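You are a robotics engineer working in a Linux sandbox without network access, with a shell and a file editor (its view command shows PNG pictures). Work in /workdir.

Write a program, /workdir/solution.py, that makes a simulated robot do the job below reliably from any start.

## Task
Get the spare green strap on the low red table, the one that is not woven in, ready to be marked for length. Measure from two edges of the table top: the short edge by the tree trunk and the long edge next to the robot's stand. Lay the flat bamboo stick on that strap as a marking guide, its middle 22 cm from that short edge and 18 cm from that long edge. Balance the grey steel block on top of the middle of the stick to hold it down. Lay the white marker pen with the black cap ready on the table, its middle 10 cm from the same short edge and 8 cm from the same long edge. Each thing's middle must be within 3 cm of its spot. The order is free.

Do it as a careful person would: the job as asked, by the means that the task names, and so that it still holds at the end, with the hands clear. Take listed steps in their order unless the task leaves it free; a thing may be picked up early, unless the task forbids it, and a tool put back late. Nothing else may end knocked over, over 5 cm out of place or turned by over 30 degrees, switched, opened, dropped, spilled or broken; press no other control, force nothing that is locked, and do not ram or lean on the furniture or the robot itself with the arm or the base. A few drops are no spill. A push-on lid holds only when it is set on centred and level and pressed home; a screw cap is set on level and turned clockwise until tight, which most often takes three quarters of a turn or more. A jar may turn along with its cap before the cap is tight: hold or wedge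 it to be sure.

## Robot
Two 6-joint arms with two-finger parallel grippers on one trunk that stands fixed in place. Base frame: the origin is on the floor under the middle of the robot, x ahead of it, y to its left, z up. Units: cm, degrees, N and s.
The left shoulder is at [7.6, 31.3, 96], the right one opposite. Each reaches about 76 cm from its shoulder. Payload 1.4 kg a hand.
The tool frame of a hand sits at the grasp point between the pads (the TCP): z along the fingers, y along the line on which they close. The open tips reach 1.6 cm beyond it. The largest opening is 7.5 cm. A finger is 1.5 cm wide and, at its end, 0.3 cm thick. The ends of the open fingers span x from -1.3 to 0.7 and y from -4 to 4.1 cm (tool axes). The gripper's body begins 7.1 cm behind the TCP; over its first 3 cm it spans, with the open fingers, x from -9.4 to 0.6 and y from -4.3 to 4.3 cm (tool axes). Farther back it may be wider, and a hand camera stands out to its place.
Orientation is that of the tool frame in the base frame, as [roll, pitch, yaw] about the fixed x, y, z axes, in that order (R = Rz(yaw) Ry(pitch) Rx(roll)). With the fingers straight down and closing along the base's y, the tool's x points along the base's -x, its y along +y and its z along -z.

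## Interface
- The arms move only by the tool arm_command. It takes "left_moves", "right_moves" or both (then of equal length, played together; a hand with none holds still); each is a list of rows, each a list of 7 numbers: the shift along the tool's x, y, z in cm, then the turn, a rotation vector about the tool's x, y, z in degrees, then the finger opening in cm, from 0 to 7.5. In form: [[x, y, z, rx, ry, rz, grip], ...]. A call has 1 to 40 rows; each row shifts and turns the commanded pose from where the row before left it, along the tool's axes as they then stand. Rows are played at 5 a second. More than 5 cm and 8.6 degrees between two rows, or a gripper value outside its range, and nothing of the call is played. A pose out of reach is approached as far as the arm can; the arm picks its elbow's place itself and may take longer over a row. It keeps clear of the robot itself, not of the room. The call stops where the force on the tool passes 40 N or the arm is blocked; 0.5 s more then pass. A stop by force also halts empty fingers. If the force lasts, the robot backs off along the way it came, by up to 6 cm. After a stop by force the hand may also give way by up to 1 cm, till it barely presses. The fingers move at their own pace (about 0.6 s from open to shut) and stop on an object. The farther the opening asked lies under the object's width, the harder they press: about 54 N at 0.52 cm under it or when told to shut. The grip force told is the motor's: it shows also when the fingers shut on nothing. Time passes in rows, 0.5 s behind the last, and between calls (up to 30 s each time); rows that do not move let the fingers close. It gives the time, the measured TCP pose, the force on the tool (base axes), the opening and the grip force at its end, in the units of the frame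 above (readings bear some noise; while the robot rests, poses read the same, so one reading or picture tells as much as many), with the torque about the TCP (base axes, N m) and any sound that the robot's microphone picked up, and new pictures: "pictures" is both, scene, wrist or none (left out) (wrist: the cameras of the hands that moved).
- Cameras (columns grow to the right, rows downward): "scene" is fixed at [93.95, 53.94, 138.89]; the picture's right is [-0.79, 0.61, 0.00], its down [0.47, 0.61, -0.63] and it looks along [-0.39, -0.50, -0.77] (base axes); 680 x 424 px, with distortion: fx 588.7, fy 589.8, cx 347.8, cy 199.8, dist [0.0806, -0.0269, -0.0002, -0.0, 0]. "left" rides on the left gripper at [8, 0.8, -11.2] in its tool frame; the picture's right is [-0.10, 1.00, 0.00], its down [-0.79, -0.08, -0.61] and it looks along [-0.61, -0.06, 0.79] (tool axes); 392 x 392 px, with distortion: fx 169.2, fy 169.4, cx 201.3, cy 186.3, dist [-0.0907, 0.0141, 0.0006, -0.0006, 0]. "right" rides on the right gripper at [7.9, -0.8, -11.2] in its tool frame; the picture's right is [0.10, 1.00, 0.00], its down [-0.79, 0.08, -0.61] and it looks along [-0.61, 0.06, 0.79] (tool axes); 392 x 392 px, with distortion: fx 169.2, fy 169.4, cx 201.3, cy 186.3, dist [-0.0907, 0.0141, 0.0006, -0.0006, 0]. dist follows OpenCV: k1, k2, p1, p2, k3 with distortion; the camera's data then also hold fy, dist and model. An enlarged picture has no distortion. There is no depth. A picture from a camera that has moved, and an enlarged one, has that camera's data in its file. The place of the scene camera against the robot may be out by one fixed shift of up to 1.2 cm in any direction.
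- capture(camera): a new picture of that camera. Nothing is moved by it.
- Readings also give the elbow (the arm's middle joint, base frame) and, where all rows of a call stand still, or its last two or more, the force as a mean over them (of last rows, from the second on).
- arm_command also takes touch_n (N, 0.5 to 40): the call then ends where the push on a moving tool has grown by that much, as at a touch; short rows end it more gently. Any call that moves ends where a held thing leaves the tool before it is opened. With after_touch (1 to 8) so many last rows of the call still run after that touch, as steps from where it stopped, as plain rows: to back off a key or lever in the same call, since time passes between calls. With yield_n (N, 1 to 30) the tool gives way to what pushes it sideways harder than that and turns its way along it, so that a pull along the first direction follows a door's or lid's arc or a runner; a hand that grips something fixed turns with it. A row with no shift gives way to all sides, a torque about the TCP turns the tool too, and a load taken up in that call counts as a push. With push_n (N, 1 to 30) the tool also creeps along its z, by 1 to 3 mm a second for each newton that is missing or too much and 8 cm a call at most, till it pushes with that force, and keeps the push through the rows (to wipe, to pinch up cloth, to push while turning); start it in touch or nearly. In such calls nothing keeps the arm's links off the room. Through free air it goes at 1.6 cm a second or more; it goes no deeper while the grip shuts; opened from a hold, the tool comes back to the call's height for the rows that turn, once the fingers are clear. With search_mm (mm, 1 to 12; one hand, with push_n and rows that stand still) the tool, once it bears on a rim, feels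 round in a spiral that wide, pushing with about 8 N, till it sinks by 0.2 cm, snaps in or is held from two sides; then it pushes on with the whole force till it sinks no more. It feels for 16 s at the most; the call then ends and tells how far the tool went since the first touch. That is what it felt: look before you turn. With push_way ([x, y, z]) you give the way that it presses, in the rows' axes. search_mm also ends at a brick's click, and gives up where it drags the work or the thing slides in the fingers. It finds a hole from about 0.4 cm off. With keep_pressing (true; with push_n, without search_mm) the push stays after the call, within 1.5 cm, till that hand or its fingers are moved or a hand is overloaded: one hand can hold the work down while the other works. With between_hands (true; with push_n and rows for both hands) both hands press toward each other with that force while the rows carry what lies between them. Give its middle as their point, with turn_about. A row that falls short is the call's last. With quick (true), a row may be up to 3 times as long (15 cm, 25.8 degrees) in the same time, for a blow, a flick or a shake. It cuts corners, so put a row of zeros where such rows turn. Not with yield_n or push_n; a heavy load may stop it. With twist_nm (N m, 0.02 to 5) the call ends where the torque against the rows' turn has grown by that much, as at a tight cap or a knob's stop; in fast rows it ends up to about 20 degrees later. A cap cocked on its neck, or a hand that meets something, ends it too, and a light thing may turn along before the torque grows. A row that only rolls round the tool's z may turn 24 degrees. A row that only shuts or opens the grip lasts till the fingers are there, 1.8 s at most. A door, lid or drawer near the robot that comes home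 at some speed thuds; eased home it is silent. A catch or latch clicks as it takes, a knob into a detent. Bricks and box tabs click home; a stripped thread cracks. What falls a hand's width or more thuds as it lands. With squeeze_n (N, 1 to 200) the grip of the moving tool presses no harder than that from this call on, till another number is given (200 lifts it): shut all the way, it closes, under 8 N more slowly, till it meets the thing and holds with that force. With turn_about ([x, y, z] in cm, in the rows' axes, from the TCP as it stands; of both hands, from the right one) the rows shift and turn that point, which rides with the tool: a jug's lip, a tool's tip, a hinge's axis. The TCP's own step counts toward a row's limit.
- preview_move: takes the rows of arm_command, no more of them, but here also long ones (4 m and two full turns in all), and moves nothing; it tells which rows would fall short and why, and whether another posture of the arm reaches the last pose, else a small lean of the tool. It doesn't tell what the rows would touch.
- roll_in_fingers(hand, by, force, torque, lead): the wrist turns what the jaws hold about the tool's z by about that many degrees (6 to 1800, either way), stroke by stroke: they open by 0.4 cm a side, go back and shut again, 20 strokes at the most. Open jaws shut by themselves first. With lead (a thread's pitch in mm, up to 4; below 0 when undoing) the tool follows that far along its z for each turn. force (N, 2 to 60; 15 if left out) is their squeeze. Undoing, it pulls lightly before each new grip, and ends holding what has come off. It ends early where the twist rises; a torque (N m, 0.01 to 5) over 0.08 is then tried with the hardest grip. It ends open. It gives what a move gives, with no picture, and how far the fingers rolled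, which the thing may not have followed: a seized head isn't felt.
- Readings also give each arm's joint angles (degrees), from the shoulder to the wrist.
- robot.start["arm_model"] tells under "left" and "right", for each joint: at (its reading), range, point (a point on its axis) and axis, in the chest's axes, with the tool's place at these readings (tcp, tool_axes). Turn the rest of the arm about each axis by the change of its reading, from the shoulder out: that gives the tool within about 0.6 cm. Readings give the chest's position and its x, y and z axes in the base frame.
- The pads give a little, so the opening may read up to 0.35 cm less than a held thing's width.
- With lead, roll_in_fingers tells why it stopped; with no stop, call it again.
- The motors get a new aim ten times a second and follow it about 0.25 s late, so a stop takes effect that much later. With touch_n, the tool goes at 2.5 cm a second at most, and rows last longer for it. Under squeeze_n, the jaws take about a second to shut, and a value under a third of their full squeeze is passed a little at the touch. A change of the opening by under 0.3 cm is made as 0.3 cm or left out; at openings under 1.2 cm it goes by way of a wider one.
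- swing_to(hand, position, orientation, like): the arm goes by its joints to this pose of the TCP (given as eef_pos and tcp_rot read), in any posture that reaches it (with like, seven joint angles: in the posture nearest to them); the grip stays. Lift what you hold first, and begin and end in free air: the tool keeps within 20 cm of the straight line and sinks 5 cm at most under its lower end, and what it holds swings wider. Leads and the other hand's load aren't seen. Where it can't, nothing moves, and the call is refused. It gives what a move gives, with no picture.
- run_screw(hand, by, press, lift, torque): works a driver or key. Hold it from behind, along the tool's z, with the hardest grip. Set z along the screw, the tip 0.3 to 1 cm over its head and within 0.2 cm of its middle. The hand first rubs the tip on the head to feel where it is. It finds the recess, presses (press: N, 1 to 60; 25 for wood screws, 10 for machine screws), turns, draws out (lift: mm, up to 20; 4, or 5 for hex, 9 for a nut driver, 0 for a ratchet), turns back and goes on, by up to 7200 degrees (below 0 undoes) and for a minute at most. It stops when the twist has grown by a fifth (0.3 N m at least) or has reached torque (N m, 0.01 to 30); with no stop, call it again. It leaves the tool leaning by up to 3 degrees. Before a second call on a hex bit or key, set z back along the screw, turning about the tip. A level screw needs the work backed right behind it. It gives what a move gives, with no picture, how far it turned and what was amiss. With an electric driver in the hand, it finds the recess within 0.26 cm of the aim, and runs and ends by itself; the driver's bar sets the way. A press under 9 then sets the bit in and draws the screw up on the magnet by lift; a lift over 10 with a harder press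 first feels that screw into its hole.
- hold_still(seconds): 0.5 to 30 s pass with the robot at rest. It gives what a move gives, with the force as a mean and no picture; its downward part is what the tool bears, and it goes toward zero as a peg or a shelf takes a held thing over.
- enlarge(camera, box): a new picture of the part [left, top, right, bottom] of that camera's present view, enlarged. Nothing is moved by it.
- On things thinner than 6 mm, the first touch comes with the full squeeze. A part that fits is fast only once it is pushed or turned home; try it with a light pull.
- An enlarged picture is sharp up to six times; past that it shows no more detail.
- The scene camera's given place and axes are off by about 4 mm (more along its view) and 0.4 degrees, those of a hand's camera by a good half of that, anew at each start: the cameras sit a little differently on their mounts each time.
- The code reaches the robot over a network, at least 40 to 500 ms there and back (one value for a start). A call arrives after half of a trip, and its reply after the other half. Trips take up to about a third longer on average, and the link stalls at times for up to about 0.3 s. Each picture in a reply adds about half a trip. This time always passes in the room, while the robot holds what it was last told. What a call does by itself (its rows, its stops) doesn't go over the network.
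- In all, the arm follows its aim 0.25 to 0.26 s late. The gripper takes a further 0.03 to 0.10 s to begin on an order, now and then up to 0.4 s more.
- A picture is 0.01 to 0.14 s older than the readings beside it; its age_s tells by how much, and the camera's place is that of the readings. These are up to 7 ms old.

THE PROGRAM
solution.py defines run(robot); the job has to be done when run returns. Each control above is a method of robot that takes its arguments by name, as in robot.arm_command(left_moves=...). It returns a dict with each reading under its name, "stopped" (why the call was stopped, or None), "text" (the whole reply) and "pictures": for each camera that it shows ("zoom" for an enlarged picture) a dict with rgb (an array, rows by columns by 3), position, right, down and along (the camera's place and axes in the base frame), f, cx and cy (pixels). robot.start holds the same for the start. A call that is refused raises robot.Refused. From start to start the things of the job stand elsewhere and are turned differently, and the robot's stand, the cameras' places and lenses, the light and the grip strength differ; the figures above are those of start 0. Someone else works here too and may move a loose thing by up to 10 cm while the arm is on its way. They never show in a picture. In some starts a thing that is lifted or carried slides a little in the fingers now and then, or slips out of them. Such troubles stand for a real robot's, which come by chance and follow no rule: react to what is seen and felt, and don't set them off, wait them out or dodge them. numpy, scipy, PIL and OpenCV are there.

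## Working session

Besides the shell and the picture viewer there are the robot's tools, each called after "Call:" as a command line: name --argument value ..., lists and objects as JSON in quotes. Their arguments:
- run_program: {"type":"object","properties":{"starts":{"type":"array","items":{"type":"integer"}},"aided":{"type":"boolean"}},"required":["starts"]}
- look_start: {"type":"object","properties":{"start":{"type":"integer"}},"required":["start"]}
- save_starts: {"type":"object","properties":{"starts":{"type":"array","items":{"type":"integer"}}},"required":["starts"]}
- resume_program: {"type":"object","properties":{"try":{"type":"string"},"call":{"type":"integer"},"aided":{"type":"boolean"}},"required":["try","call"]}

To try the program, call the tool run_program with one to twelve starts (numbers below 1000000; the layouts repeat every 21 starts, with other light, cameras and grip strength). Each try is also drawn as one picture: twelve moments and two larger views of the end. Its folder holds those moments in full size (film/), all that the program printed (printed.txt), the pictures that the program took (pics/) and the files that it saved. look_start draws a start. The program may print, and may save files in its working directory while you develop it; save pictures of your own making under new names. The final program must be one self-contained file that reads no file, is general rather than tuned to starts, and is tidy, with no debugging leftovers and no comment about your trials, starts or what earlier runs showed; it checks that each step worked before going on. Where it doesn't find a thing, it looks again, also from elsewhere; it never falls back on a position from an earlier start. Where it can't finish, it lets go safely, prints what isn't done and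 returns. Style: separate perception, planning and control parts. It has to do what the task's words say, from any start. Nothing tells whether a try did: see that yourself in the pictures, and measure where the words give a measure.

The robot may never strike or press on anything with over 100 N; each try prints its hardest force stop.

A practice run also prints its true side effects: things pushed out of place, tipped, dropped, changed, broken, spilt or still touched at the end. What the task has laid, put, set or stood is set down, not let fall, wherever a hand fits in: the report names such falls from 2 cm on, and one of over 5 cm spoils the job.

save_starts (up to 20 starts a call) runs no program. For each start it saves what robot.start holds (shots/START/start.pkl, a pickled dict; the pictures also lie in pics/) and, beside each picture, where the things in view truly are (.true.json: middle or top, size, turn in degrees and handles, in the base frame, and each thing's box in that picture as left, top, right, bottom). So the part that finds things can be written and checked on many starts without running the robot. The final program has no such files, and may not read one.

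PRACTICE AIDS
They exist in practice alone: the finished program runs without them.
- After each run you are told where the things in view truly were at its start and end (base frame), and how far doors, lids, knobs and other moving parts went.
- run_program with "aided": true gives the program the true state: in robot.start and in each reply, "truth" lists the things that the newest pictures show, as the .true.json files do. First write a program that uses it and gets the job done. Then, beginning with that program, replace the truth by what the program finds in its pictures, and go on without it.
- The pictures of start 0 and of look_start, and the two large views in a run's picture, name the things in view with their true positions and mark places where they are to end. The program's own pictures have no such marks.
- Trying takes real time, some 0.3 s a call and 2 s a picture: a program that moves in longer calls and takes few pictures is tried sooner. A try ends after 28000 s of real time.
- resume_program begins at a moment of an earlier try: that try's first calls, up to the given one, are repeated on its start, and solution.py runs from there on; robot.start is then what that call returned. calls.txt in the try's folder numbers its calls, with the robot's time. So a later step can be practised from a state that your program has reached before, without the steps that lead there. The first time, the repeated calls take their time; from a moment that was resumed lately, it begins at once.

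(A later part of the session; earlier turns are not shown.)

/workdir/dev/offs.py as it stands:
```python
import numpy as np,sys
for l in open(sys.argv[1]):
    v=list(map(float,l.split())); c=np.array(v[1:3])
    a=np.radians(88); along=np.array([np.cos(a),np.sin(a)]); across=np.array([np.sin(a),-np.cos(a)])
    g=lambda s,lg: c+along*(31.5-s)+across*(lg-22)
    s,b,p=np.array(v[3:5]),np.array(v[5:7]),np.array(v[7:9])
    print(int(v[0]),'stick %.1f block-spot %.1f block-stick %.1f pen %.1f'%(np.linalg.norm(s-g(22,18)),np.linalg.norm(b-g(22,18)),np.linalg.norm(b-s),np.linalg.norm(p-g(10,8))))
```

Call:
run_program --starts '[256,257,258,259,260,261,262,263,264,265]'

```text
start 256: the program ran to its end; ended at 260 s after 143 calls; force stops 0; side effects: none; picture: runs/041_start256/film.png
truly, at the start (base frame, cm): bamboo packing stick middle [52.9, 12.8, 52.3], turned 180.0 degrees; red table top top [60.0, -15.0, 52.0], turned 88.0 degrees; steel weight middle [42.0, 0.4, 53.2], turned 90.0 degrees; marker pen middle [45.2, -38.7, 52.9], turned 90.0 degrees; second long strap on the red table middle [63.7, -25.8, 52.1], its own corners [[39.4, -30.6, 52.1], [88.4, -24.1, 52.3], [83.7, -22.9, 52.1], [55.7, -25.5, 52.1]], 100% lying open; spare strap on the red table middle [54.5, -5.3, 52.1], its own corners [[41.2, -10.7, 52.0], [65.9, -2.4, 52.0], [78.4, 4.6, 52.3], [29.5, -11.7, 52.4]], 100% lying open; low table middle [60.0, -15.0, 26.0], turned 88.0 degrees; fourth long strap on the red table middle [66.1, -21.6, 52.1], its own corners [[42.5, -23.4, 52.1], [89.8, -21.4, 51.9], [89.8, -19.9, 51.9], [42.4, -21.9, 52.1]], 100% lying open; far cross strap on the red table middle [66.8, -28.8, 52.2], its own corners [[68.4, -41.5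, 52.0], [67.4, -18.7, 52.2], [64.2, -2.0, 52.2], [65.7, -55.6, 52.7]], 100% lying open; first long strap on the red table middle [67.6, -27.0, 52.1], its own corners [[44.7, -30.3, 52.0], [90.7, -25.3, 51.5], [90.6, -23.8, 51.5], [44.5, -28.8, 52.0]], 100% lying open; third long strap on the red table middle [69.2, -23.4, 52.6], its own corners [[47.4, -25.6, 52.7], [91.2, -23.8, 52.8], [81.5, -22.0, 52.8], [54.3, -23.3, 52.7]], 100% lying open; middle cross strap on the red table middle [69.8, -25.7, 52.1], its own corners [[70.9, -45.3, 52.1], [69.8, -6.1, 52.3], [68.4, -6.1, 52.3], [69.4, -45.3, 52.1]], 100% lying open; near cross strap on the red table middle [73.0, -22.9, 52.3], its own corners [[75.5, -41.7, 52.1], [72.1, -3.3, 52.2], [69.2, 3.2, 54.1], [74.1, -49.5, 52.9]], 100% lying open
truly, at the end (base frame, cm): bamboo packing stick middle [55.7, -5.3, 52.4], turned 18.0 degrees; red table top top [60.0, -15.0, 52.0], turned 88.0 degrees; steel weight middle [56.0, -5.1, 54.0], turned 18.0 degrees; marker pen middle [46.9, 7.2, 52.9], turned -121.0 degrees; spare strap on the red table middle [54.6, -5.2, 52.1], its own corners [[41.3, -10.7, 52.0], [66.0, -2.4, 52.0], [78.5, 4.7, 52.3], [29.6, -11.7, 52.4]], 100% lying open; second long strap on the red table middle [63.7, -25.8, 52.1], its own corners [[39.4, -30.6, 52.1], [88.4, -24.1, 52.3], [83.7, -22.9, 52.1], [55.7, -25.5, 52.1]], 100% lying open; far cross strap on the red table middle [66.8, -28.8, 52.2], its own corners [[68.4, -41.5, 52.0], [67.4, -18.7, 52.2], [64.3, -2.0, 52.2], [65.7, -55.6, 52.7]], 100% lying open; fourth long strap on the red table middle [66.1, -21.6, 52.1], its own corners [[42.5, -23.4, 52.1], [89.8, -21.4, 51.9], [89.8, -19.9, 51.9], [42.5, -21.9, 52.1]], 100% lying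 open; first long strap on the red table middle [67.6, -27.0, 52.1], its own corners [[44.7, -30.3, 52.0], [90.7, -25.3, 51.5], [90.6, -23.8, 51.5], [44.5, -28.8, 52.0]], 100% lying open; low table middle [60.0, -15.0, 26.0], turned 88.0 degrees; third long strap on the red table middle [69.2, -23.4, 52.6], its own corners [[47.4, -25.6, 52.6], [91.2, -23.8, 52.8], [81.5, -22.0, 52.8], [54.3, -23.3, 52.6]], 100% lying open; middle cross strap on the red table middle [69.8, -25.7, 52.1], its own corners [[70.9, -45.3, 52.1], [69.9, -6.1, 52.3], [68.4, -6.1, 52.3], [69.4, -45.3, 52.1]], 100% lying open; near cross strap on the red table middle [73.0, -22.9, 52.3], its own corners [[75.5, -41.7, 52.1], [72.1, -3.3, 52.2], [69.3, 3.2, 54.1], [74.1, -49.5, 52.9]], 100% lying open
Done: the stick lies on the spare strap, the block is balanced on it and the pen lies ready.

start 257: the program ran to its end; ended at 244 s after 141 calls; force stops 0; side effects: none; picture: runs/041_start257/film.png
truly, at the start (base frame, cm): bamboo packing stick middle [65.5, 13.8, 52.3], turned 180.0 degrees; red table top top [55.0, -10.0, 52.0], turned 88.0 degrees; steel weight middle [44.7, 1.1, 53.3], turned 90.0 degrees; marker pen middle [52.6, -32.4, 52.9], turned 90.0 degrees; spare strap on the red table middle [49.5, -0.3, 52.1], its own corners [[36.2, -5.7, 52.0], [60.9, 2.6, 52.1], [73.4, 9.6, 52.3], [24.5, -6.7, 52.4]], 100% lying open; second long strap on the red table middle [58.7, -20.8, 52.1], its own corners [[34.4, -25.6, 52.1], [83.4, -19.1, 52.3], [78.7, -17.9, 52.1], [50.7, -20.5, 52.1]], 100% lying open; fourth long strap on the red table middle [61.1, -16.6, 52.1], its own corners [[37.5, -18.4, 52.1], [84.8, -16.4, 51.9], [84.8, -14.9, 51.9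], [37.4, -16.9, 52.1]], 100% lying open; low table middle [55.0, -10.0, 26.0], turned 88.0 degrees; far cross strap on the red table middle [61.8, -23.8, 52.2], its own corners [[63.4, -36.5, 52.0], [62.4, -13.7, 52.2], [59.2, 3.0, 52.2], [60.7, -50.6, 52.7]], 100% lying open; third long strap on the red table middle [64.2, -18.4, 52.6], its own corners [[42.4, -20.6, 52.7], [86.2, -18.8, 52.8], [76.5, -17.0, 52.8], [49.3, -18.3, 52.7]], 100% lying open; first long strap on the red table middle [62.6, -22.0, 52.1], its own corners [[39.7, -25.3, 52.0], [85.7, -20.3, 51.5], [85.6, -18.8, 51.5], [39.5, -23.8, 52.0]], 100% lying open; middle cross strap on the red table middle [64.8, -20.7, 52.1], its own corners [[65.9, -40.3, 52.1], [64.8, -1.1, 52.3], [63.4, -1.1, 52.3], [64.4, -40.3, 52.1]], 100% lying open; near cross strap on the red table middle [68.0, -17.9, 52.3], its own corners [[70.5, -36.7, 52.1], [67.1, 1.7, 52.2], [64.2, 8.2, 54.1], [69.1, -44.5, 52.9]], 100% lying open
truly, at the end (base frame, cm): bamboo packing stick middle [51.0, -0.2, 52.4], turned -161.0 degrees; red table top top [55.0, -10.0, 52.0], turned 88.0 degrees; steel weight middle [50.8, -0.2, 54.0], turned 19.0 degrees; marker pen middle [41.9, 12.2, 52.9], turned -122.0 degrees; spare strap on the red table middle [49.5, -0.3, 52.1], its own corners [[36.2, -5.7, 52.0], [60.9, 2.5, 52.0], [73.5, 9.5, 52.3], [24.4, -6.6, 52.4]], 100% lying open; second long strap on the red table middle [58.7, -20.8, 52.1], its own corners [[34.4, -25.6, 52.1], [83.4, -19.1, 52.3], [78.7, -17.9, 52.1], [50.7, -20.5, 52.1]], 100% lying open; far cross strap on the red table middle [61.8, -23.8, 52.2], its own corners [[63.4, -36.5, 52.0], [62.4, -13.7, 52.2], [59.3, 3.0, 52.1], [60.7, -50.6, 52.7]], 100%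 lying open; fourth long strap on the red table middle [61.1, -16.6, 52.1], its own corners [[37.5, -18.4, 52.1], [84.8, -16.4, 51.9], [84.8, -14.9, 51.9], [37.4, -16.9, 52.1]], 100% lying open; first long strap on the red table middle [62.6, -22.0, 52.1], its own corners [[39.7, -25.3, 52.0], [85.7, -20.3, 51.5], [85.6, -18.8, 51.5], [39.5, -23.8, 52.0]], 100% lying open; third long strap on the red table middle [64.2, -18.4, 52.6], its own corners [[42.4, -20.6, 52.7], [86.2, -18.8, 52.8], [76.5, -17.0, 52.8], [49.3, -18.3, 52.7]], 100% lying open; low table middle [55.0, -10.0, 26.0], turned 88.0 degrees; middle cross strap on the red table middle [64.8, -20.7, 52.1], its own corners [[65.9, -40.3, 52.1], [64.8, -1.1, 52.3], [63.4, -1.1, 52.3], [64.4, -40.3, 52.1]], 100% lying open; near cross strap on the red table middle [68.0, -17.9, 52.3], its own corners [[70.5, -36.7, 52.1], [67.1, 1.7, 52.2], [64.2, 8.2, 54.1], [69.1, -44.5, 52.9]], 100% lying open
Done: the stick lies on the spare strap, the block is balanced on it and the pen lies ready.

start 258: the program ran to its end; ended at 291 s after 150 calls; force stops 0; side effects: none; picture: runs/041_start258/film.png
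truly, at the start (base frame, cm): bamboo packing stick middle [56.6, 4.8, 52.3], turned -180.0 degrees; red table top top [55.0, -20.0, 52.0], turned 88.0 degrees; steel weight middle [37.6, -1.2, 53.2], turned 90.0 degrees; marker pen middle [35.4, -41.7, 52.9], turned 90.0 degrees; second long strap on the red table middle [58.7, -30.8, 52.1], its own corners [[34.4, -35.6, 52.0], [83.4, -29.1, 52.3], [78.7, -27.9, 52.1], [50.7, -30.5, 52.1]], 100% lying open; fourth long strap on the red table middle [61.1, -26.6, 52.1], its own corners [[37.5, -28.4, 52.1], [84.8, -26.4, 51.9], [84.8, -24.9, 51.9], [37.4, -26.9, 52.1]], 100% lying open; far cross strap on the red table middle [61.8, -33.8, 52.2], its own corners [[63.4, -46.5, 52.0], [62.4, -23.7, 52.2], [59.2, -7.0, 52.2], [60.7, -60.6, 52.7]], 100% lying open; first long strap on the red table middle [62.6, -32.0, 52.1], its own corners [[39.7, -35.3, 52.0], [85.7, -30.3, 51.5], [85.6, -28.8, 51.5], [39.5, -33.8, 52.0]], 100% lying open; spare strap on the red table middle [49.5, -10.3, 52.1], its own corners [[36.2, -15.7, 52.0], [60.9, -7.4, 52.0], [73.4, -0.4, 52.3], [24.5, -16.7, 52.4]], 100% lying open; low table middle [55.0, -20.0, 26.0], turned 88.0 degrees; third long strap on the red table middle [64.2, -28.4, 52.6], its own corners [[42.4, -30.6, 52.7], [86.2, -28.8, 52.8], [76.5, -27.0, 52.8], [49.3, -28.3, 52.7]], 100% lying open; middle cross strap on the red table middle [64.8, -30.7, 52.1], its own corners [[65.9, -50.3, 52.1], [64.8, -11.1, 52.3], [63.4, -11.1, 52.3], [64.4, -50.3, 52.1]], 100% lying open; near cross strap on the red table middle [68.0, -27.9, 52.3], its own corners [[70.5, -46.7, 52.1], [67.1, -8.3, 52.2], [64.2, -1.8, 54.1], [69.1, -54.5, 52.9]], 100% lying open
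truly, at the end (base frame, cm): bamboo packing stick middle [51.8, -10.5, 52.4], turned 22.0 degrees; red table top top [55.0, -20.0, 52.0], turned 88.0 degrees; steel weight middle [52.0, -10.4, 54.0], turned 21.0 degrees; marker pen middle [41.2, 1.3, 52.9], turned -122.0 degrees; spare strap on the red table middle [50.0, -11.0, 52.2], its own corners [[37.2, -17.5, 52.3], [61.1, -7.2, 52.0], [73.0, 0.8, 52.3], [25.6, -19.4, 52.9]], 100% lying open; second long strap on the red table middle [58.7, -30.8, 52.1], its own corners [[34.4, -35.6, 52.1], [83.4, -29.1, 52.3], [78.7, -27.9, 52.1], [50.7, -30.5, 52.1]], 100% lying open; far cross strap on the red table middle [61.8, -33.8, 52.2], its own corners [[63.4, -46.5, 52.0], [62.4, -23.7, 52.2], [59.4, -7.0, 52.1], [60.6, -60.6, 52.7]], 100% lying open; fourth long strap on the red table middle [61.1, -26.6, 52.1], its own corners [[37.5, -28.4, 52.1], [84.8, -26.4, 51.9], [84.8, -24.9, 51.9], [37.4, -26.9, 52.1]], 100% lying open; first long strap on the red table middle [62.6, -32.0, 52.1], its own corners [[39.7, -35.3, 52.0], [85.7, -30.3, 51.5], [85.6, -28.8, 51.5], [39.5, -33.8, 52.0]], 100% lying open; low table middle [55.0, -20.0, 26.0], turned 88.0 degrees; third long strap on the red table middle [64.2, -28.4, 52.6], its own corners [[42.4, -30.6, 52.7], [86.2, -28.8, 52.8], [76.5, -27.0, 52.8], [49.3, -28.3, 52.7]], 100% lying open; middle cross strap on the red table middle [64.8, -30.7, 52.2], its own corners [[65.9, -50.3, 52.1], [64.9, -11.1, 52.3], [63.4, -11.1, 52.3], [64.4, -50.3, 52.1]], 100% lying open; near cross strap on the red table middle [68.0, -27.9, 52.3], its own corners [[70.5, -46.7, 52.1], [67.1, -8.3, 52.2], [64.3, -1.8, 54.1], [69.1, -54.5, 52.9]], 100% lying open
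Done: the stick lies on the spare strap, the block is balanced on it and the pen lies ready.

start 259: the program ran to its end; ended at 299 s after 173 calls; force stops 0; side effects: none; picture: runs/041_start259/film.png
truly, at the start (base frame, cm): bamboo packing stick middle [46.6, 12.0, 52.3], turned 180.0 degrees; red table top top [50.0, -10.0, 52.0], turned 88.0 degrees; steel weight middle [33.9, -2.2, 53.3], turned 90.0 degrees; marker pen middle [44.4, -34.4, 52.9], turned 90.0 degrees; spare strap on the red table middle [44.5, -0.3, 52.1], its own corners [[31.2, -5.7, 52.0], [55.9, 2.6, 52.0], [68.4, 9.6, 52.3], [19.5, -6.7, 52.5]], 100% lying open; second long strap on the red table middle [53.7, -20.8, 52.1], its own corners [[29.4, -25.6, 52.1], [78.4, -19.1, 52.3], [73.7, -17.9, 52.1], [45.7, -20.5, 52.1]], 100% lying open; low table middle [50.0, -10.0, 26.0], turned 88.0 degrees; fourth long strap on the red table middle [56.1, -16.6, 52.1], its own corners [[32.5, -18.4, 52.1], [79.8, -16.4, 51.9], [79.8, -14.9, 51.9], [32.4, -16.9, 52.1]], 100% lying open; far cross strap on the red table middle [56.8, -23.8, 52.2], its own corners [[58.4, -36.5, 52.0], [57.4, -13.7, 52.2], [54.2, 3.0, 52.2], [55.7, -50.6, 52.7]], 100% lying open; first long strap on the red table middle [57.6, -22.0, 52.1], its own corners [[34.7, -25.3, 52.0], [80.7, -20.3, 51.5], [80.6, -18.8, 51.5], [34.5, -23.8, 52.0]], 100% lying open; third long strap on the red table middle [59.2, -18.4, 52.6], its own corners [[37.4, -20.6, 52.7], [81.2, -18.8, 52.8], [71.5, -17.0, 52.8], [44.3, -18.3, 52.7]], 100% lying open; middle cross strap on the red table middle [59.8, -20.7, 52.1], its own corners [[60.9, -40.3, 52.1], [59.8, -1.1, 52.3], [58.4, -1.1, 52.3], [59.4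, -40.3, 52.1]], 100% lying open; near cross strap on the red table middle [63.0, -17.9, 52.3], its own corners [[65.5, -36.7, 52.1], [62.1, 1.7, 52.2], [59.2, 8.2, 54.1], [64.1, -44.5, 52.9]], 100% lying open
truly, at the end (base frame, cm): bamboo packing stick middle [47.2, 0.2, 52.4], turned -162.0 degrees; red table top top [50.0, -10.0, 52.0], turned 88.0 degrees; steel weight middle [47.4, 0.3, 54.0], turned 19.0 degrees; marker pen middle [37.0, 12.7, 52.9], turned -122.0 degrees; spare strap on the red table middle [44.6, -0.3, 52.1], its own corners [[31.4, -5.7, 52.0], [56.1, 2.6, 52.0], [68.6, 9.6, 52.3], [19.6, -6.7, 52.4]], 100% lying open; second long strap on the red table middle [53.7, -20.8, 52.1], its own corners [[29.4, -25.6, 52.1], [78.4, -19.1, 52.3], [73.7, -17.9, 52.1], [45.7, -20.5, 52.1]], 100% lying open; far cross strap on the red table middle [56.8, -23.8, 52.2], its own corners [[58.4, -36.5, 52.0], [57.5, -13.7, 52.2], [54.4, 3.0, 52.1], [55.6, -50.6, 52.7]], 100% lying open; fourth long strap on the red table middle [56.1, -16.6, 52.1], its own corners [[32.5, -18.4, 52.1], [79.8, -16.4, 51.9], [79.8, -14.9, 51.9], [32.5, -16.9, 52.1]], 100% lying open; first long strap on the red table middle [57.6, -22.0, 52.1], its own corners [[34.7, -25.3, 52.0], [80.7, -20.3, 51.5], [80.6, -18.8, 51.5], [34.5, -23.8, 52.0]], 100% lying open; third long strap on the red table middle [59.2, -18.4, 52.6], its own corners [[37.4, -20.5, 52.7], [81.2, -18.9, 52.8], [71.5, -17.0, 52.8], [44.3, -18.3, 52.7]], 100% lying open; low table middle [50.0, -10.0, 26.0], turned 88.0 degrees; middle cross strap on the red table middle [59.8, -20.7, 52.1], its own corners [[60.9, -40.3, 52.1], [59.8, -1.1, 52.3], [58.4, -1.1, 52.3], [59.4, -40.3, 52.1]], 100% lying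 open; near cross strap on the red table middle [63.0, -17.9, 52.3], its own corners [[65.5, -36.7, 52.1], [62.1, 1.7, 52.2], [59.2, 8.2, 54.1], [64.1, -44.5, 52.9]], 100% lying open
Done: the stick lies on the spare strap, the block is balanced on it and the pen lies ready.

start 260: the program ran to its end; ended at 191 s after 113 calls; force stops 0; side effects: none; picture: runs/041_start260/film.png
truly, at the start (base frame, cm): bamboo packing stick middle [65.0, 16.1, 52.3], turned -180.0 degrees; red table top top [55.0, -5.0, 52.0], turned 88.0 degrees; steel weight middle [38.4, 15.7, 53.2], turned 90.0 degrees; marker pen middle [55.1, -26.3, 52.9], turned 90.0 degrees; spare strap on the red table middle [49.5, 4.7, 52.1], its own corners [[36.2, -0.7, 52.0], [60.9, 7.6, 52.0], [73.4, 14.6, 52.3], [24.5, -1.7, 52.4]], 100% lying open; second long strap on the red table middle [58.7, -15.8, 52.1], its own corners [[34.4, -20.6, 52.1], [83.4, -14.1, 52.3], [78.7, -12.9, 52.1], [50.7, -15.5, 52.1]], 100% lying open; low table middle [55.0, -5.0, 26.0], turned 88.0 degrees; fourth long strap on the red table middle [61.1, -11.6, 52.1], its own corners [[37.5, -13.4, 52.1], [84.8, -11.4, 51.9], [84.8, -9.9, 51.9], [37.4, -11.9, 52.1]], 100% lying open; far cross strap on the red table middle [61.8, -18.8, 52.2], its own corners [[63.4, -31.5, 52.0], [62.4, -8.7, 52.2], [59.2, 8.0, 52.2], [60.7, -45.6, 52.7]], 100% lying open; first long strap on the red table middle [62.6, -17.0, 52.1], its own corners [[39.7, -20.3, 52.0], [85.7, -15.3, 51.5], [85.6, -13.8, 51.5], [39.5, -18.8, 52.0]], 100% lying open; third long strap on the red table middle [64.2, -13.4, 52.6], its own corners [[42.4, -15.6, 52.7], [86.2, -13.8, 52.8], [76.5, -12.0, 52.8], [49.3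, -13.3, 52.7]], 100% lying open; middle cross strap on the red table middle [64.8, -15.7, 52.1], its own corners [[65.9, -35.3, 52.1], [64.8, 3.9, 52.3], [63.4, 3.9, 52.3], [64.4, -35.3, 52.1]], 100% lying open; near cross strap on the red table middle [68.0, -12.9, 52.3], its own corners [[70.5, -31.7, 52.1], [67.1, 6.7, 52.2], [64.2, 13.2, 54.1], [69.1, -39.5, 52.9]], 100% lying open
truly, at the end (base frame, cm): bamboo packing stick middle [51.8, 4.1, 52.4], turned -162.0 degrees; red table top top [55.0, -5.0, 52.0], turned 88.0 degrees; steel weight middle [51.9, 3.8, 54.0], turned -163.0 degrees; marker pen middle [41.6, 16.4, 52.9], turned 59.0 degrees; spare strap on the red table middle [49.6, 4.7, 52.1], its own corners [[36.4, -0.8, 52.0], [61.0, 7.6, 52.0], [73.5, 14.7, 52.3], [24.6, -1.8, 52.4]], 100% lying open; second long strap on the red table middle [58.7, -15.8, 52.1], its own corners [[34.4, -20.6, 52.1], [83.3, -14.1, 52.3], [78.7, -12.9, 52.1], [50.7, -15.5, 52.1]], 100% lying open; far cross strap on the red table middle [61.8, -18.8, 52.2], its own corners [[63.4, -31.5, 52.0], [62.4, -8.7, 52.2], [59.3, 8.0, 52.2], [60.6, -45.6, 52.7]], 100% lying open; fourth long strap on the red table middle [61.1, -11.6, 52.1], its own corners [[37.5, -13.4, 52.1], [84.8, -11.4, 51.9], [84.8, -9.9, 51.9], [37.5, -11.9, 52.1]], 100% lying open; first long strap on the red table middle [62.6, -16.9, 52.1], its own corners [[39.7, -20.2, 52.0], [85.7, -15.3, 51.5], [85.6, -13.8, 51.5], [39.5, -18.8, 52.0]], 100% lying open; third long strap on the red table middle [64.2, -13.4, 52.6], its own corners [[42.4, -15.5, 52.7], [86.2, -13.8, 52.8], [76.5, -12.0, 52.8], [49.3, -13.3, 52.7]], 100% lying open; low table middle [55.0, -5.0, 26.0], turned 88.0 degrees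; middle cross strap on the red table middle [64.8, -15.7, 52.1], its own corners [[65.9, -35.3, 52.1], [64.9, 4.0, 52.3], [63.4, 3.9, 52.3], [64.4, -35.3, 52.1]], 100% lying open; near cross strap on the red table middle [68.0, -12.9, 52.3], its own corners [[70.5, -31.7, 52.1], [67.1, 6.7, 52.2], [64.3, 13.2, 54.1], [69.1, -39.5, 52.9]], 100% lying open
Done: the stick lies on the spare strap, the block is balanced on it and the pen lies ready.

start 261: the program ran to its end; ended at 226 s after 142 calls; force stops 0; side effects: none; picture: runs/041_start261/film.png
truly, at the start (base frame, cm): bamboo packing stick middle [41.5, 15.2, 52.3], turned 180.0 degrees; red table top top [50.0, -10.0, 52.0], turned 88.0 degrees; steel weight middle [36.7, 3.8, 53.3], turned 90.0 degrees; marker pen middle [34.5, -32.6, 52.9], turned 90.0 degrees; spare strap on the red table middle [44.5, -0.3, 52.1], its own corners [[31.2, -5.7, 52.0], [55.9, 2.6, 52.1], [68.4, 9.6, 52.3], [19.5, -6.7, 52.4]], 100% lying open; low table middle [50.0, -10.0, 26.0], turned 88.0 degrees; second long strap on the red table middle [53.7, -20.8, 52.1], its own corners [[29.4, -25.6, 52.1], [78.4, -19.1, 52.3], [73.7, -17.9, 52.1], [45.7, -20.5, 52.1]], 100% lying open; fourth long strap on the red table middle [56.1, -16.6, 52.1], its own corners [[32.5, -18.4, 52.1], [79.8, -16.4, 51.9], [79.8, -14.9, 51.9], [32.4, -16.9, 52.1]], 100% lying open; third long strap on the red table middle [59.2, -18.4, 52.6], its own corners [[37.4, -20.6, 52.7], [81.2, -18.8, 52.8], [71.5, -17.0, 52.8], [44.3, -18.3, 52.7]], 100% lying open; first long strap on the red table middle [57.6, -22.0, 52.1], its own corners [[34.7, -25.3, 52.0], [80.7, -20.3, 51.5], [80.6, -18.8, 51.5], [34.5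, -23.8, 52.0]], 100% lying open; far cross strap on the red table middle [56.8, -23.8, 52.2], its own corners [[58.4, -36.5, 52.0], [57.4, -13.7, 52.2], [54.2, 3.0, 52.2], [55.7, -50.6, 52.7]], 100% lying open; middle cross strap on the red table middle [59.8, -20.7, 52.1], its own corners [[60.9, -40.3, 52.1], [59.8, -1.1, 52.3], [58.4, -1.1, 52.3], [59.4, -40.3, 52.1]], 100% lying open; near cross strap on the red table middle [63.0, -17.9, 52.3], its own corners [[65.5, -36.7, 52.1], [62.1, 1.7, 52.2], [59.2, 8.2, 54.1], [64.1, -44.5, 52.9]], 100% lying open
truly, at the end (base frame, cm): bamboo packing stick middle [46.7, -0.6, 52.4], turned -162.0 degrees; red table top top [50.0, -10.0, 52.0], turned 88.0 degrees; steel weight middle [47.1, -0.1, 54.0], turned 19.0 degrees; marker pen middle [37.0, 12.9, 52.9], turned -122.0 degrees; spare strap on the red table middle [44.6, -0.3, 52.1], its own corners [[31.3, -5.7, 52.0], [56.0, 2.6, 52.0], [68.5, 9.6, 52.3], [19.5, -6.6, 52.4]], 100% lying open; second long strap on the red table middle [53.7, -20.8, 52.1], its own corners [[29.4, -25.6, 52.1], [78.4, -19.1, 52.3], [73.7, -17.9, 52.1], [45.7, -20.5, 52.1]], 100% lying open; far cross strap on the red table middle [56.8, -23.8, 52.2], its own corners [[58.4, -36.5, 52.0], [57.4, -13.7, 52.2], [54.3, 3.0, 52.1], [55.6, -50.6, 52.7]], 100% lying open; fourth long strap on the red table middle [56.1, -16.6, 52.1], its own corners [[32.5, -18.4, 52.1], [79.8, -16.4, 51.9], [79.8, -14.9, 51.9], [32.5, -16.9, 52.1]], 100% lying open; first long strap on the red table middle [57.6, -21.9, 52.1], its own corners [[34.7, -25.2, 52.0], [80.7, -20.3, 51.5], [80.6, -18.8, 51.5], [34.5, -23.8, 52.0]], 100% lying open; third long strap on the red table middle [59.2, -18.4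, 52.6], its own corners [[37.4, -20.5, 52.7], [81.2, -18.8, 52.8], [71.5, -17.0, 52.8], [44.3, -18.3, 52.7]], 100% lying open; low table middle [50.0, -10.0, 26.0], turned 88.0 degrees; middle cross strap on the red table middle [59.8, -20.7, 52.1], its own corners [[60.9, -40.3, 52.1], [59.9, -1.0, 52.3], [58.4, -1.1, 52.3], [59.4, -40.3, 52.1]], 100% lying open; near cross strap on the red table middle [63.0, -17.9, 52.3], its own corners [[65.5, -36.7, 52.1], [62.1, 1.7, 52.2], [59.3, 8.2, 54.1], [64.1, -44.5, 52.9]], 100% lying open
Done: the stick lies on the spare strap, the block is balanced on it and the pen lies ready.

start 262: the program ran to its end; ended at 287 s after 173 calls; force stops 0; side effects: none; picture: runs/041_start262/film.png
truly, at the start (base frame, cm): bamboo packing stick middle [59.8, 3.6, 52.3], turned -180.0 degrees; red table top top [55.0, -20.0, 52.0], turned 88.0 degrees; steel weight middle [43.4, -7.9, 53.3], turned 90.0 degrees; marker pen middle [35.6, -38.1, 52.9], turned 90.0 degrees; spare strap on the red table middle [49.5, -10.3, 52.1], its own corners [[36.2, -15.7, 52.0], [60.9, -7.4, 52.1], [73.4, -0.4, 52.3], [24.5, -16.7, 52.4]], 100% lying open; second long strap on the red table middle [58.7, -30.8, 52.1], its own corners [[34.4, -35.6, 52.0], [83.4, -29.1, 52.3], [78.7, -27.9, 52.1], [50.7, -30.5, 52.1]], 100% lying open; low table middle [55.0, -20.0, 26.0], turned 88.0 degrees; fourth long strap on the red table middle [61.1, -26.6, 52.1], its own corners [[37.5, -28.4, 52.1], [84.8, -26.4, 51.9], [84.8, -24.9, 51.9], [37.4, -26.9, 52.1]], 100% lying open; far cross strap on the red table middle [61.8, -33.8, 52.2], its own corners [[63.4, -46.5, 52.0], [62.4, -23.7, 52.2], [59.2, -7.0, 52.2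], [60.7, -60.6, 52.7]], 100% lying open; first long strap on the red table middle [62.6, -32.0, 52.1], its own corners [[39.7, -35.3, 52.0], [85.7, -30.3, 51.5], [85.6, -28.8, 51.5], [39.5, -33.8, 52.0]], 100% lying open; third long strap on the red table middle [64.2, -28.4, 52.6], its own corners [[42.4, -30.6, 52.7], [86.2, -28.8, 52.8], [76.5, -27.0, 52.8], [49.3, -28.3, 52.7]], 100% lying open; middle cross strap on the red table middle [64.8, -30.7, 52.1], its own corners [[65.9, -50.3, 52.1], [64.8, -11.1, 52.3], [63.4, -11.1, 52.3], [64.4, -50.3, 52.1]], 100% lying open; near cross strap on the red table middle [68.0, -27.9, 52.3], its own corners [[70.5, -46.7, 52.1], [67.1, -8.3, 52.2], [64.2, -1.8, 54.1], [69.1, -54.5, 52.9]], 100% lying open
truly, at the end (base frame, cm): bamboo packing stick middle [51.5, -10.2, 52.4], turned -161.0 degrees; red table top top [55.0, -20.0, 52.0], turned 88.0 degrees; steel weight middle [51.8, -9.9, 54.0], turned 19.0 degrees; marker pen middle [41.8, 1.9, 52.9], turned -121.0 degrees; spare strap on the red table middle [49.7, -10.2, 52.1], its own corners [[36.4, -15.6, 52.0], [61.1, -7.4, 52.0], [73.7, -0.4, 52.3], [24.6, -16.5, 52.4]], 100% lying open; second long strap on the red table middle [58.7, -30.8, 52.1], its own corners [[34.4, -35.6, 52.1], [83.4, -29.1, 52.3], [78.7, -27.9, 52.1], [50.7, -30.5, 52.1]], 100% lying open; far cross strap on the red table middle [61.9, -33.8, 52.2], its own corners [[63.4, -46.5, 52.0], [62.4, -23.7, 52.2], [59.4, -7.0, 52.1], [60.6, -60.6, 52.7]], 100% lying open; fourth long strap on the red table middle [61.1, -26.6, 52.1], its own corners [[37.5, -28.4, 52.1], [84.8, -26.4, 51.9], [84.8, -24.9, 51.9], [37.5, -26.9, 52.1]], 100% lying open; first long strap on the red table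 middle [62.6, -32.0, 52.1], its own corners [[39.7, -35.3, 52.0], [85.7, -30.3, 51.5], [85.6, -28.8, 51.5], [39.5, -33.8, 52.0]], 100% lying open; low table middle [55.0, -20.0, 26.0], turned 88.0 degrees; third long strap on the red table middle [64.2, -28.4, 52.6], its own corners [[42.4, -30.6, 52.7], [86.2, -28.8, 52.8], [76.5, -27.0, 52.8], [49.3, -28.3, 52.7]], 100% lying open; middle cross strap on the red table middle [64.8, -30.7, 52.1], its own corners [[65.9, -50.3, 52.1], [64.8, -11.1, 52.3], [63.4, -11.1, 52.3], [64.4, -50.3, 52.1]], 100% lying open; near cross strap on the red table middle [68.0, -27.9, 52.3], its own corners [[70.5, -46.7, 52.1], [67.1, -8.3, 52.2], [64.2, -1.8, 54.1], [69.1, -54.5, 52.9]], 100% lying open
Done: the stick lies on the spare strap, the block is balanced on it and the pen lies ready.

start 263: the program ran to its end; ended at 244 s after 146 calls; force stops 0; side effects: none; picture: runs/041_start263/film.png
truly, at the start (base frame, cm): bamboo packing stick middle [62.7, 14.0, 52.3], turned -180.0 degrees; red table top top [55.0, -10.0, 52.0], turned 88.0 degrees; steel weight middle [47.3, -4.8, 53.3], turned 90.0 degrees; marker pen middle [40.4, -31.6, 52.9], turned 90.0 degrees; spare strap on the red table middle [49.5, -0.3, 52.1], its own corners [[36.2, -5.7, 52.0], [60.9, 2.6, 52.1], [73.4, 9.6, 52.3], [24.5, -6.7, 52.4]], 100% lying open; second long strap on the red table middle [58.7, -20.8, 52.1], its own corners [[34.4, -25.6, 52.1], [83.4, -19.1, 52.3], [78.7, -17.9, 52.1], [50.7, -20.5, 52.1]], 100% lying open; low table middle [55.0, -10.0, 26.0], turned 88.0 degrees; fourth long strap on the red table middle [61.1, -16.5, 52.1], its own corners [[37.5, -18.4, 52.1], [84.8, -16.3, 51.9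], [84.8, -14.8, 51.9], [37.5, -16.9, 52.1]], 100% lying open; far cross strap on the red table middle [61.8, -23.8, 52.2], its own corners [[63.4, -36.5, 52.0], [62.4, -13.7, 52.2], [59.2, 3.0, 52.2], [60.7, -50.5, 52.7]], 100% lying open; first long strap on the red table middle [62.6, -21.9, 52.1], its own corners [[39.7, -25.3, 52.0], [85.7, -20.3, 51.5], [85.6, -18.8, 51.5], [39.6, -23.8, 52.0]], 100% lying open; third long strap on the red table middle [64.2, -18.3, 52.6], its own corners [[42.4, -20.6, 52.7], [86.2, -18.8, 52.8], [76.5, -17.0, 52.8], [49.3, -18.3, 52.7]], 100% lying open; middle cross strap on the red table middle [64.8, -20.7, 52.1], its own corners [[65.9, -40.3, 52.1], [64.8, -1.0, 52.3], [63.4, -1.1, 52.3], [64.4, -40.3, 52.1]], 100% lying open; near cross strap on the red table middle [68.0, -17.9, 52.3], its own corners [[70.5, -36.6, 52.1], [67.1, 1.7, 52.2], [64.2, 8.2, 54.1], [69.1, -44.4, 52.9]], 100% lying open
truly, at the end (base frame, cm): bamboo packing stick middle [50.6, -0.7, 52.4], turned -161.0 degrees; red table top top [55.0, -10.0, 52.0], turned 88.0 degrees; steel weight middle [50.4, -0.6, 54.0], turned 19.0 degrees; marker pen middle [41.8, 11.6, 52.9], turned -121.0 degrees; spare strap on the red table middle [49.5, -0.3, 52.1], its own corners [[36.2, -5.7, 52.0], [60.9, 2.6, 52.0], [73.4, 9.6, 52.3], [24.4, -6.7, 52.4]], 100% lying open; second long strap on the red table middle [58.7, -20.8, 52.1], its own corners [[34.4, -25.6, 52.1], [83.4, -19.1, 52.3], [78.7, -17.9, 52.1], [50.7, -20.5, 52.1]], 100% lying open; far cross strap on the red table middle [61.8, -23.8, 52.2], its own corners [[63.4, -36.5, 52.0], [62.4, -13.7, 52.2], [59.2, 3.0, 52.2], [60.7, -50.5, 52.7]], 100% lying open; fourth long strap on the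 red table middle [61.1, -16.5, 52.1], its own corners [[37.5, -18.4, 52.1], [84.8, -16.3, 51.9], [84.8, -14.8, 51.9], [37.5, -16.9, 52.1]], 100% lying open; first long strap on the red table middle [62.6, -21.9, 52.1], its own corners [[39.7, -25.2, 52.0], [85.7, -20.3, 51.5], [85.6, -18.8, 51.5], [39.5, -23.8, 52.0]], 100% lying open; low table middle [55.0, -10.0, 26.0], turned 88.0 degrees; third long strap on the red table middle [64.2, -18.3, 52.6], its own corners [[42.4, -20.6, 52.7], [86.2, -18.8, 52.8], [76.5, -17.0, 52.8], [49.3, -18.3, 52.7]], 100% lying open; middle cross strap on the red table middle [64.8, -20.7, 52.1], its own corners [[65.9, -40.3, 52.1], [64.9, -1.0, 52.3], [63.4, -1.1, 52.3], [64.4, -40.3, 52.1]], 100% lying open; near cross strap on the red table middle [68.0, -17.9, 52.3], its own corners [[70.5, -36.6, 52.1], [67.1, 1.7, 52.2], [64.2, 8.2, 54.1], [69.1, -44.4, 52.9]], 100% lying open
Done: the stick lies on the spare strap, the block is balanced on it and the pen lies ready.

start 264: the program ran to its end; ended at 233 s after 136 calls; force stops 0; side effects: none; picture: runs/041_start264/film.png
truly, at the start (base frame, cm): bamboo packing stick middle [51.4, 10.2, 52.3], turned -180.0 degrees; red table top top [55.0, -15.0, 52.0], turned 88.0 degrees; steel weight middle [38.8, 8.3, 53.2], turned 90.0 degrees; marker pen middle [42.2, -36.6, 52.9], turned 90.0 degrees; spare strap on the red table middle [49.5, -5.3, 52.1], its own corners [[36.2, -10.7, 52.0], [60.9, -2.4, 52.0], [73.4, 4.6, 52.3], [24.5, -11.7, 52.4]], 100% lying open; low table middle [55.0, -15.0, 26.0], turned 88.0 degrees; second long strap on the red table middle [58.7, -25.8, 52.1], its own corners [[34.4, -30.6, 52.1], [83.4, -24.1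, 52.3], [78.7, -22.9, 52.1], [50.7, -25.5, 52.1]], 100% lying open; fourth long strap on the red table middle [61.1, -21.5, 52.1], its own corners [[37.5, -23.4, 52.1], [84.8, -21.3, 51.9], [84.8, -19.8, 51.9], [37.5, -21.9, 52.1]], 100% lying open; third long strap on the red table middle [64.2, -23.3, 52.6], its own corners [[42.4, -25.6, 52.7], [86.2, -23.8, 52.8], [76.5, -22.0, 52.8], [49.3, -23.3, 52.7]], 100% lying open; first long strap on the red table middle [62.6, -26.9, 52.1], its own corners [[39.7, -30.3, 52.0], [85.7, -25.3, 51.5], [85.6, -23.8, 51.5], [39.6, -28.8, 52.0]], 100% lying open; far cross strap on the red table middle [61.8, -28.8, 52.2], its own corners [[63.4, -41.5, 52.0], [62.4, -18.7, 52.2], [59.2, -2.0, 52.2], [60.7, -55.5, 52.7]], 100% lying open; middle cross strap on the red table middle [64.8, -25.7, 52.1], its own corners [[65.9, -45.3, 52.1], [64.9, -6.0, 52.3], [63.4, -6.1, 52.3], [64.4, -45.3, 52.1]], 100% lying open; near cross strap on the red table middle [68.0, -22.9, 52.3], its own corners [[70.5, -41.6, 52.1], [67.1, -3.3, 52.2], [64.2, 3.2, 54.1], [69.1, -49.4, 52.9]], 100% lying open
truly, at the end (base frame, cm): bamboo packing stick middle [51.5, -5.1, 52.4], turned -162.0 degrees; red table top top [55.0, -15.0, 52.0], turned 88.0 degrees; steel weight middle [51.8, -4.7, 54.0], turned 17.0 degrees; marker pen middle [41.7, 7.0, 52.9], turned -121.0 degrees; spare strap on the red table middle [49.5, -5.3, 52.1], its own corners [[36.2, -10.7, 52.0], [60.9, -2.4, 52.0], [73.4, 4.6, 52.3], [24.5, -11.6, 52.4]], 100% lying open; second long strap on the red table middle [58.7, -25.8, 52.1], its own corners [[34.4, -30.6, 52.1], [83.4, -24.1, 52.3], [78.7, -22.9, 52.1], [50.7, -25.5, 52.1]], 100% lying open; far cross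 strap on the red table middle [61.8, -28.8, 52.2], its own corners [[63.4, -41.5, 52.0], [62.4, -18.7, 52.2], [59.2, -2.0, 52.1], [60.7, -55.6, 52.7]], 100% lying open; fourth long strap on the red table middle [61.1, -21.5, 52.1], its own corners [[37.5, -23.4, 52.1], [84.8, -21.3, 51.9], [84.8, -19.8, 51.9], [37.5, -21.9, 52.1]], 100% lying open; first long strap on the red table middle [62.6, -26.9, 52.1], its own corners [[39.7, -30.3, 52.0], [85.7, -25.3, 51.5], [85.6, -23.8, 51.5], [39.6, -28.8, 52.0]], 100% lying open; low table middle [55.0, -15.0, 26.0], turned 88.0 degrees; third long strap on the red table middle [64.2, -23.3, 52.6], its own corners [[42.4, -25.6, 52.7], [86.2, -23.8, 52.8], [76.5, -22.0, 52.8], [49.3, -23.3, 52.7]], 100% lying open; middle cross strap on the red table middle [64.8, -25.7, 52.1], its own corners [[65.9, -45.3, 52.1], [64.9, -6.0, 52.3], [63.4, -6.1, 52.3], [64.4, -45.3, 52.1]], 100% lying open; near cross strap on the red table middle [68.0, -22.9, 52.3], its own corners [[70.5, -41.6, 52.1], [67.1, -3.3, 52.2], [64.2, 3.2, 54.1], [69.1, -49.4, 52.9]], 100% lying open
Done: the stick lies on the spare strap, the block is balanced on it and the pen lies ready.

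start 265: the program ran to its end; ended at 296 s after 179 calls; force stops 0; side effects: none; picture: runs/041_start265/film.png
truly, at the start (base frame, cm): bamboo packing stick middle [42.0, 14.4, 52.3], turned 180.0 degrees; red table top top [55.0, -15.0, 52.0], turned 88.0 degrees; steel weight middle [45.7, -1.3, 53.3], turned 90.0 degrees; marker pen middle [55.6, -38.2, 52.9], turned 90.0 degrees; spare strap on the red table middle [49.5, -5.3, 52.1], its own corners [[36.2, -10.7, 52.0], [60.9, -2.4, 52.1], [73.4, 4.6, 52.3], [24.5, -11.7, 52.4]], 100% lying open; low table middle [55.0, -15.0, 26.0], turned 88.0 degrees; second long strap on the red table middle [58.7, -25.8, 52.1], its own corners [[34.4, -30.6, 52.1], [83.4, -24.1, 52.3], [78.7, -22.9, 52.1], [50.7, -25.5, 52.1]], 100% lying open; fourth long strap on the red table middle [61.1, -21.6, 52.1], its own corners [[37.5, -23.4, 52.1], [84.8, -21.4, 51.9], [84.8, -19.9, 51.9], [37.4, -21.9, 52.1]], 100% lying open; far cross strap on the red table middle [61.8, -28.8, 52.2], its own corners [[63.4, -41.5, 52.0], [62.4, -18.7, 52.2], [59.2, -2.0, 52.2], [60.7, -55.6, 52.7]], 100% lying open; first long strap on the red table middle [62.6, -27.0, 52.1], its own corners [[39.7, -30.3, 52.0], [85.7, -25.3, 51.5], [85.6, -23.8, 51.5], [39.5, -28.8, 52.0]], 100% lying open; third long strap on the red table middle [64.2, -23.4, 52.6], its own corners [[42.4, -25.6, 52.7], [86.2, -23.8, 52.8], [76.5, -22.0, 52.8], [49.3, -23.3, 52.7]], 100% lying open; middle cross strap on the red table middle [64.8, -25.7, 52.1], its own corners [[65.9, -45.3, 52.1], [64.8, -6.1, 52.3], [63.4, -6.1, 52.3], [64.4, -45.3, 52.1]], 100% lying open; near cross strap on the red table middle [68.0, -22.9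, 52.3], its own corners [[70.5, -41.7, 52.1], [67.1, -3.3, 52.2], [64.2, 3.2, 54.1], [69.1, -49.5, 52.9]], 100% lying open
truly, at the end (base frame, cm): bamboo packing stick middle [51.5, -5.0, 52.4], turned 17.0 degrees; red table top top [55.0, -15.0, 52.0], turned 88.0 degrees; steel weight middle [51.7, -5.0, 54.0], turned 17.0 degrees; marker pen middle [42.7, 7.7, 52.9], turned -121.0 degrees; spare strap on the red table middle [49.6, -5.2, 52.1], its own corners [[36.3, -10.7, 52.0], [61.1, -2.4, 52.0], [73.6, 4.6, 52.3], [24.6, -11.6, 52.4]], 100% lying open; second long strap on the red table middle [58.7, -25.8, 52.1], its own corners [[34.4, -30.6, 52.1], [83.4, -24.1, 52.3], [78.7, -22.9, 52.1], [50.7, -25.5, 52.1]], 100% lying open; fourth long strap on the red table middle [61.1, -21.6, 52.1], its own corners [[37.5, -23.4, 52.1], [84.8, -21.4, 51.9], [84.8, -19.9, 51.9], [37.4, -21.9, 52.1]], 100% lying open; far cross strap on the red table middle [61.8, -28.8, 52.2], its own corners [[63.4, -41.5, 52.0], [62.4, -18.7, 52.2], [59.2, -2.0, 52.1], [60.7, -55.6, 52.7]], 100% lying open; first long strap on the red table middle [62.6, -27.0, 52.1], its own corners [[39.7, -30.3, 52.0], [85.7, -25.3, 51.5], [85.6, -23.8, 51.5], [39.5, -28.8, 52.0]], 100% lying open; low table middle [55.0, -15.0, 26.0], turned 88.0 degrees; third long strap on the red table middle [64.2, -23.4, 52.6], its own corners [[42.4, -25.6, 52.7], [86.2, -23.8, 52.8], [76.5, -22.0, 52.8], [49.3, -23.3, 52.7]], 100% lying open; middle cross strap on the red table middle [64.8, -25.7, 52.1], its own corners [[65.9, -45.3, 52.1], [64.8, -6.1, 52.3], [63.4, -6.1, 52.3], [64.4, -45.3, 52.1]], 100% lying open; near cross strap on the red table middle [68.0, -22.9, 52.3], its own corners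 [[70.5, -41.7, 52.1], [67.1, -3.3, 52.2], [64.2, 3.2, 54.1], [69.1, -49.5, 52.9]], 100% lying open
Done: the stick lies on the spare strap, the block is balanced on it and the pen lies ready.
```

```bash
cd /workdir; cat >> dev/res040.txt <<'E'
256 60 -15 55.7 -5.3 56.0 -5.1 46.9 7.2
257 55 -10 51.0 -0.2 50.8 -0.2 41.9 12.2
258 55 -20 51.8 -10.5 52.0 -10.4 41.2 1.3
259 50 -10 47.2 0.2 47.4 0.3 37.0 12.7
260 55 -5 51.8 4.1 51.9 3.8 41.6 16.4
261 50 -10 46.7 -0.6 47.1 -0.1 37.0 12.9
262 55 -20 51.5 -10.2 51.8 -9.9 41.8 1.9
263 55 -10 50.6 -0.7 50.4 -0.6 41.8 11.6
264 55 -15 51.5 -5.1 51.8 -4.7 41.7 7.0
265 55 -15 51.5 -5.0 51.7 -5.0 42.7 7.7
E
python dev/offs.py dev/res040.txt | tail -10; md5sum solution.py runs/04[01]_*/solution.py | awk '{print $1}' | sort | uniq -c; grep -l -i -E "leant|slip|thud" runs/04[01]_*/{calls,printed}.txt; head -5 runs/041_start258/calls.txt; cat runs/04[01]_*/printed.txt | sort | uniq -c
```

```text
256 stick 0.6 block-spot 0.4 block-stick 0.4 pen 0.3
257 stick 0.4 block-spot 0.6 block-stick 0.2 pen 0.3
258 stick 0.5 block-spot 0.7 block-stick 0.2 pen 0.9
259 stick 1.0 block-spot 1.3 block-stick 0.2 pen 0.8
260 stick 0.7 block-spot 1.0 block-stick 0.3 pen 0.6
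261 stick 0.4 block-spot 0.8 block-stick 0.6 pen 1.0
262 stick 0.2 block-spot 0.7 block-stick 0.4 pen 0.1
263 stick 0.8 block-spot 1.0 block-stick 0.2 pen 0.4
264 stick 0.3 block-spot 0.8 block-stick 0.5 pen 0.1
265 stick 0.4 block-spot 0.5 block-stick 0.2 pen 1.2
     22 4923ce198606b3248a400cbf285df104
1 2.5 s arm_command
2 5.0 s arm_command
3 5.4 s capture
4 6.7 s capture
5 13.2 s arm_command
     21 Done: the stick lies on the spare strap, the block is balanced on it and the pen lies ready.
      1 Looking again: the pen is not where it was
```

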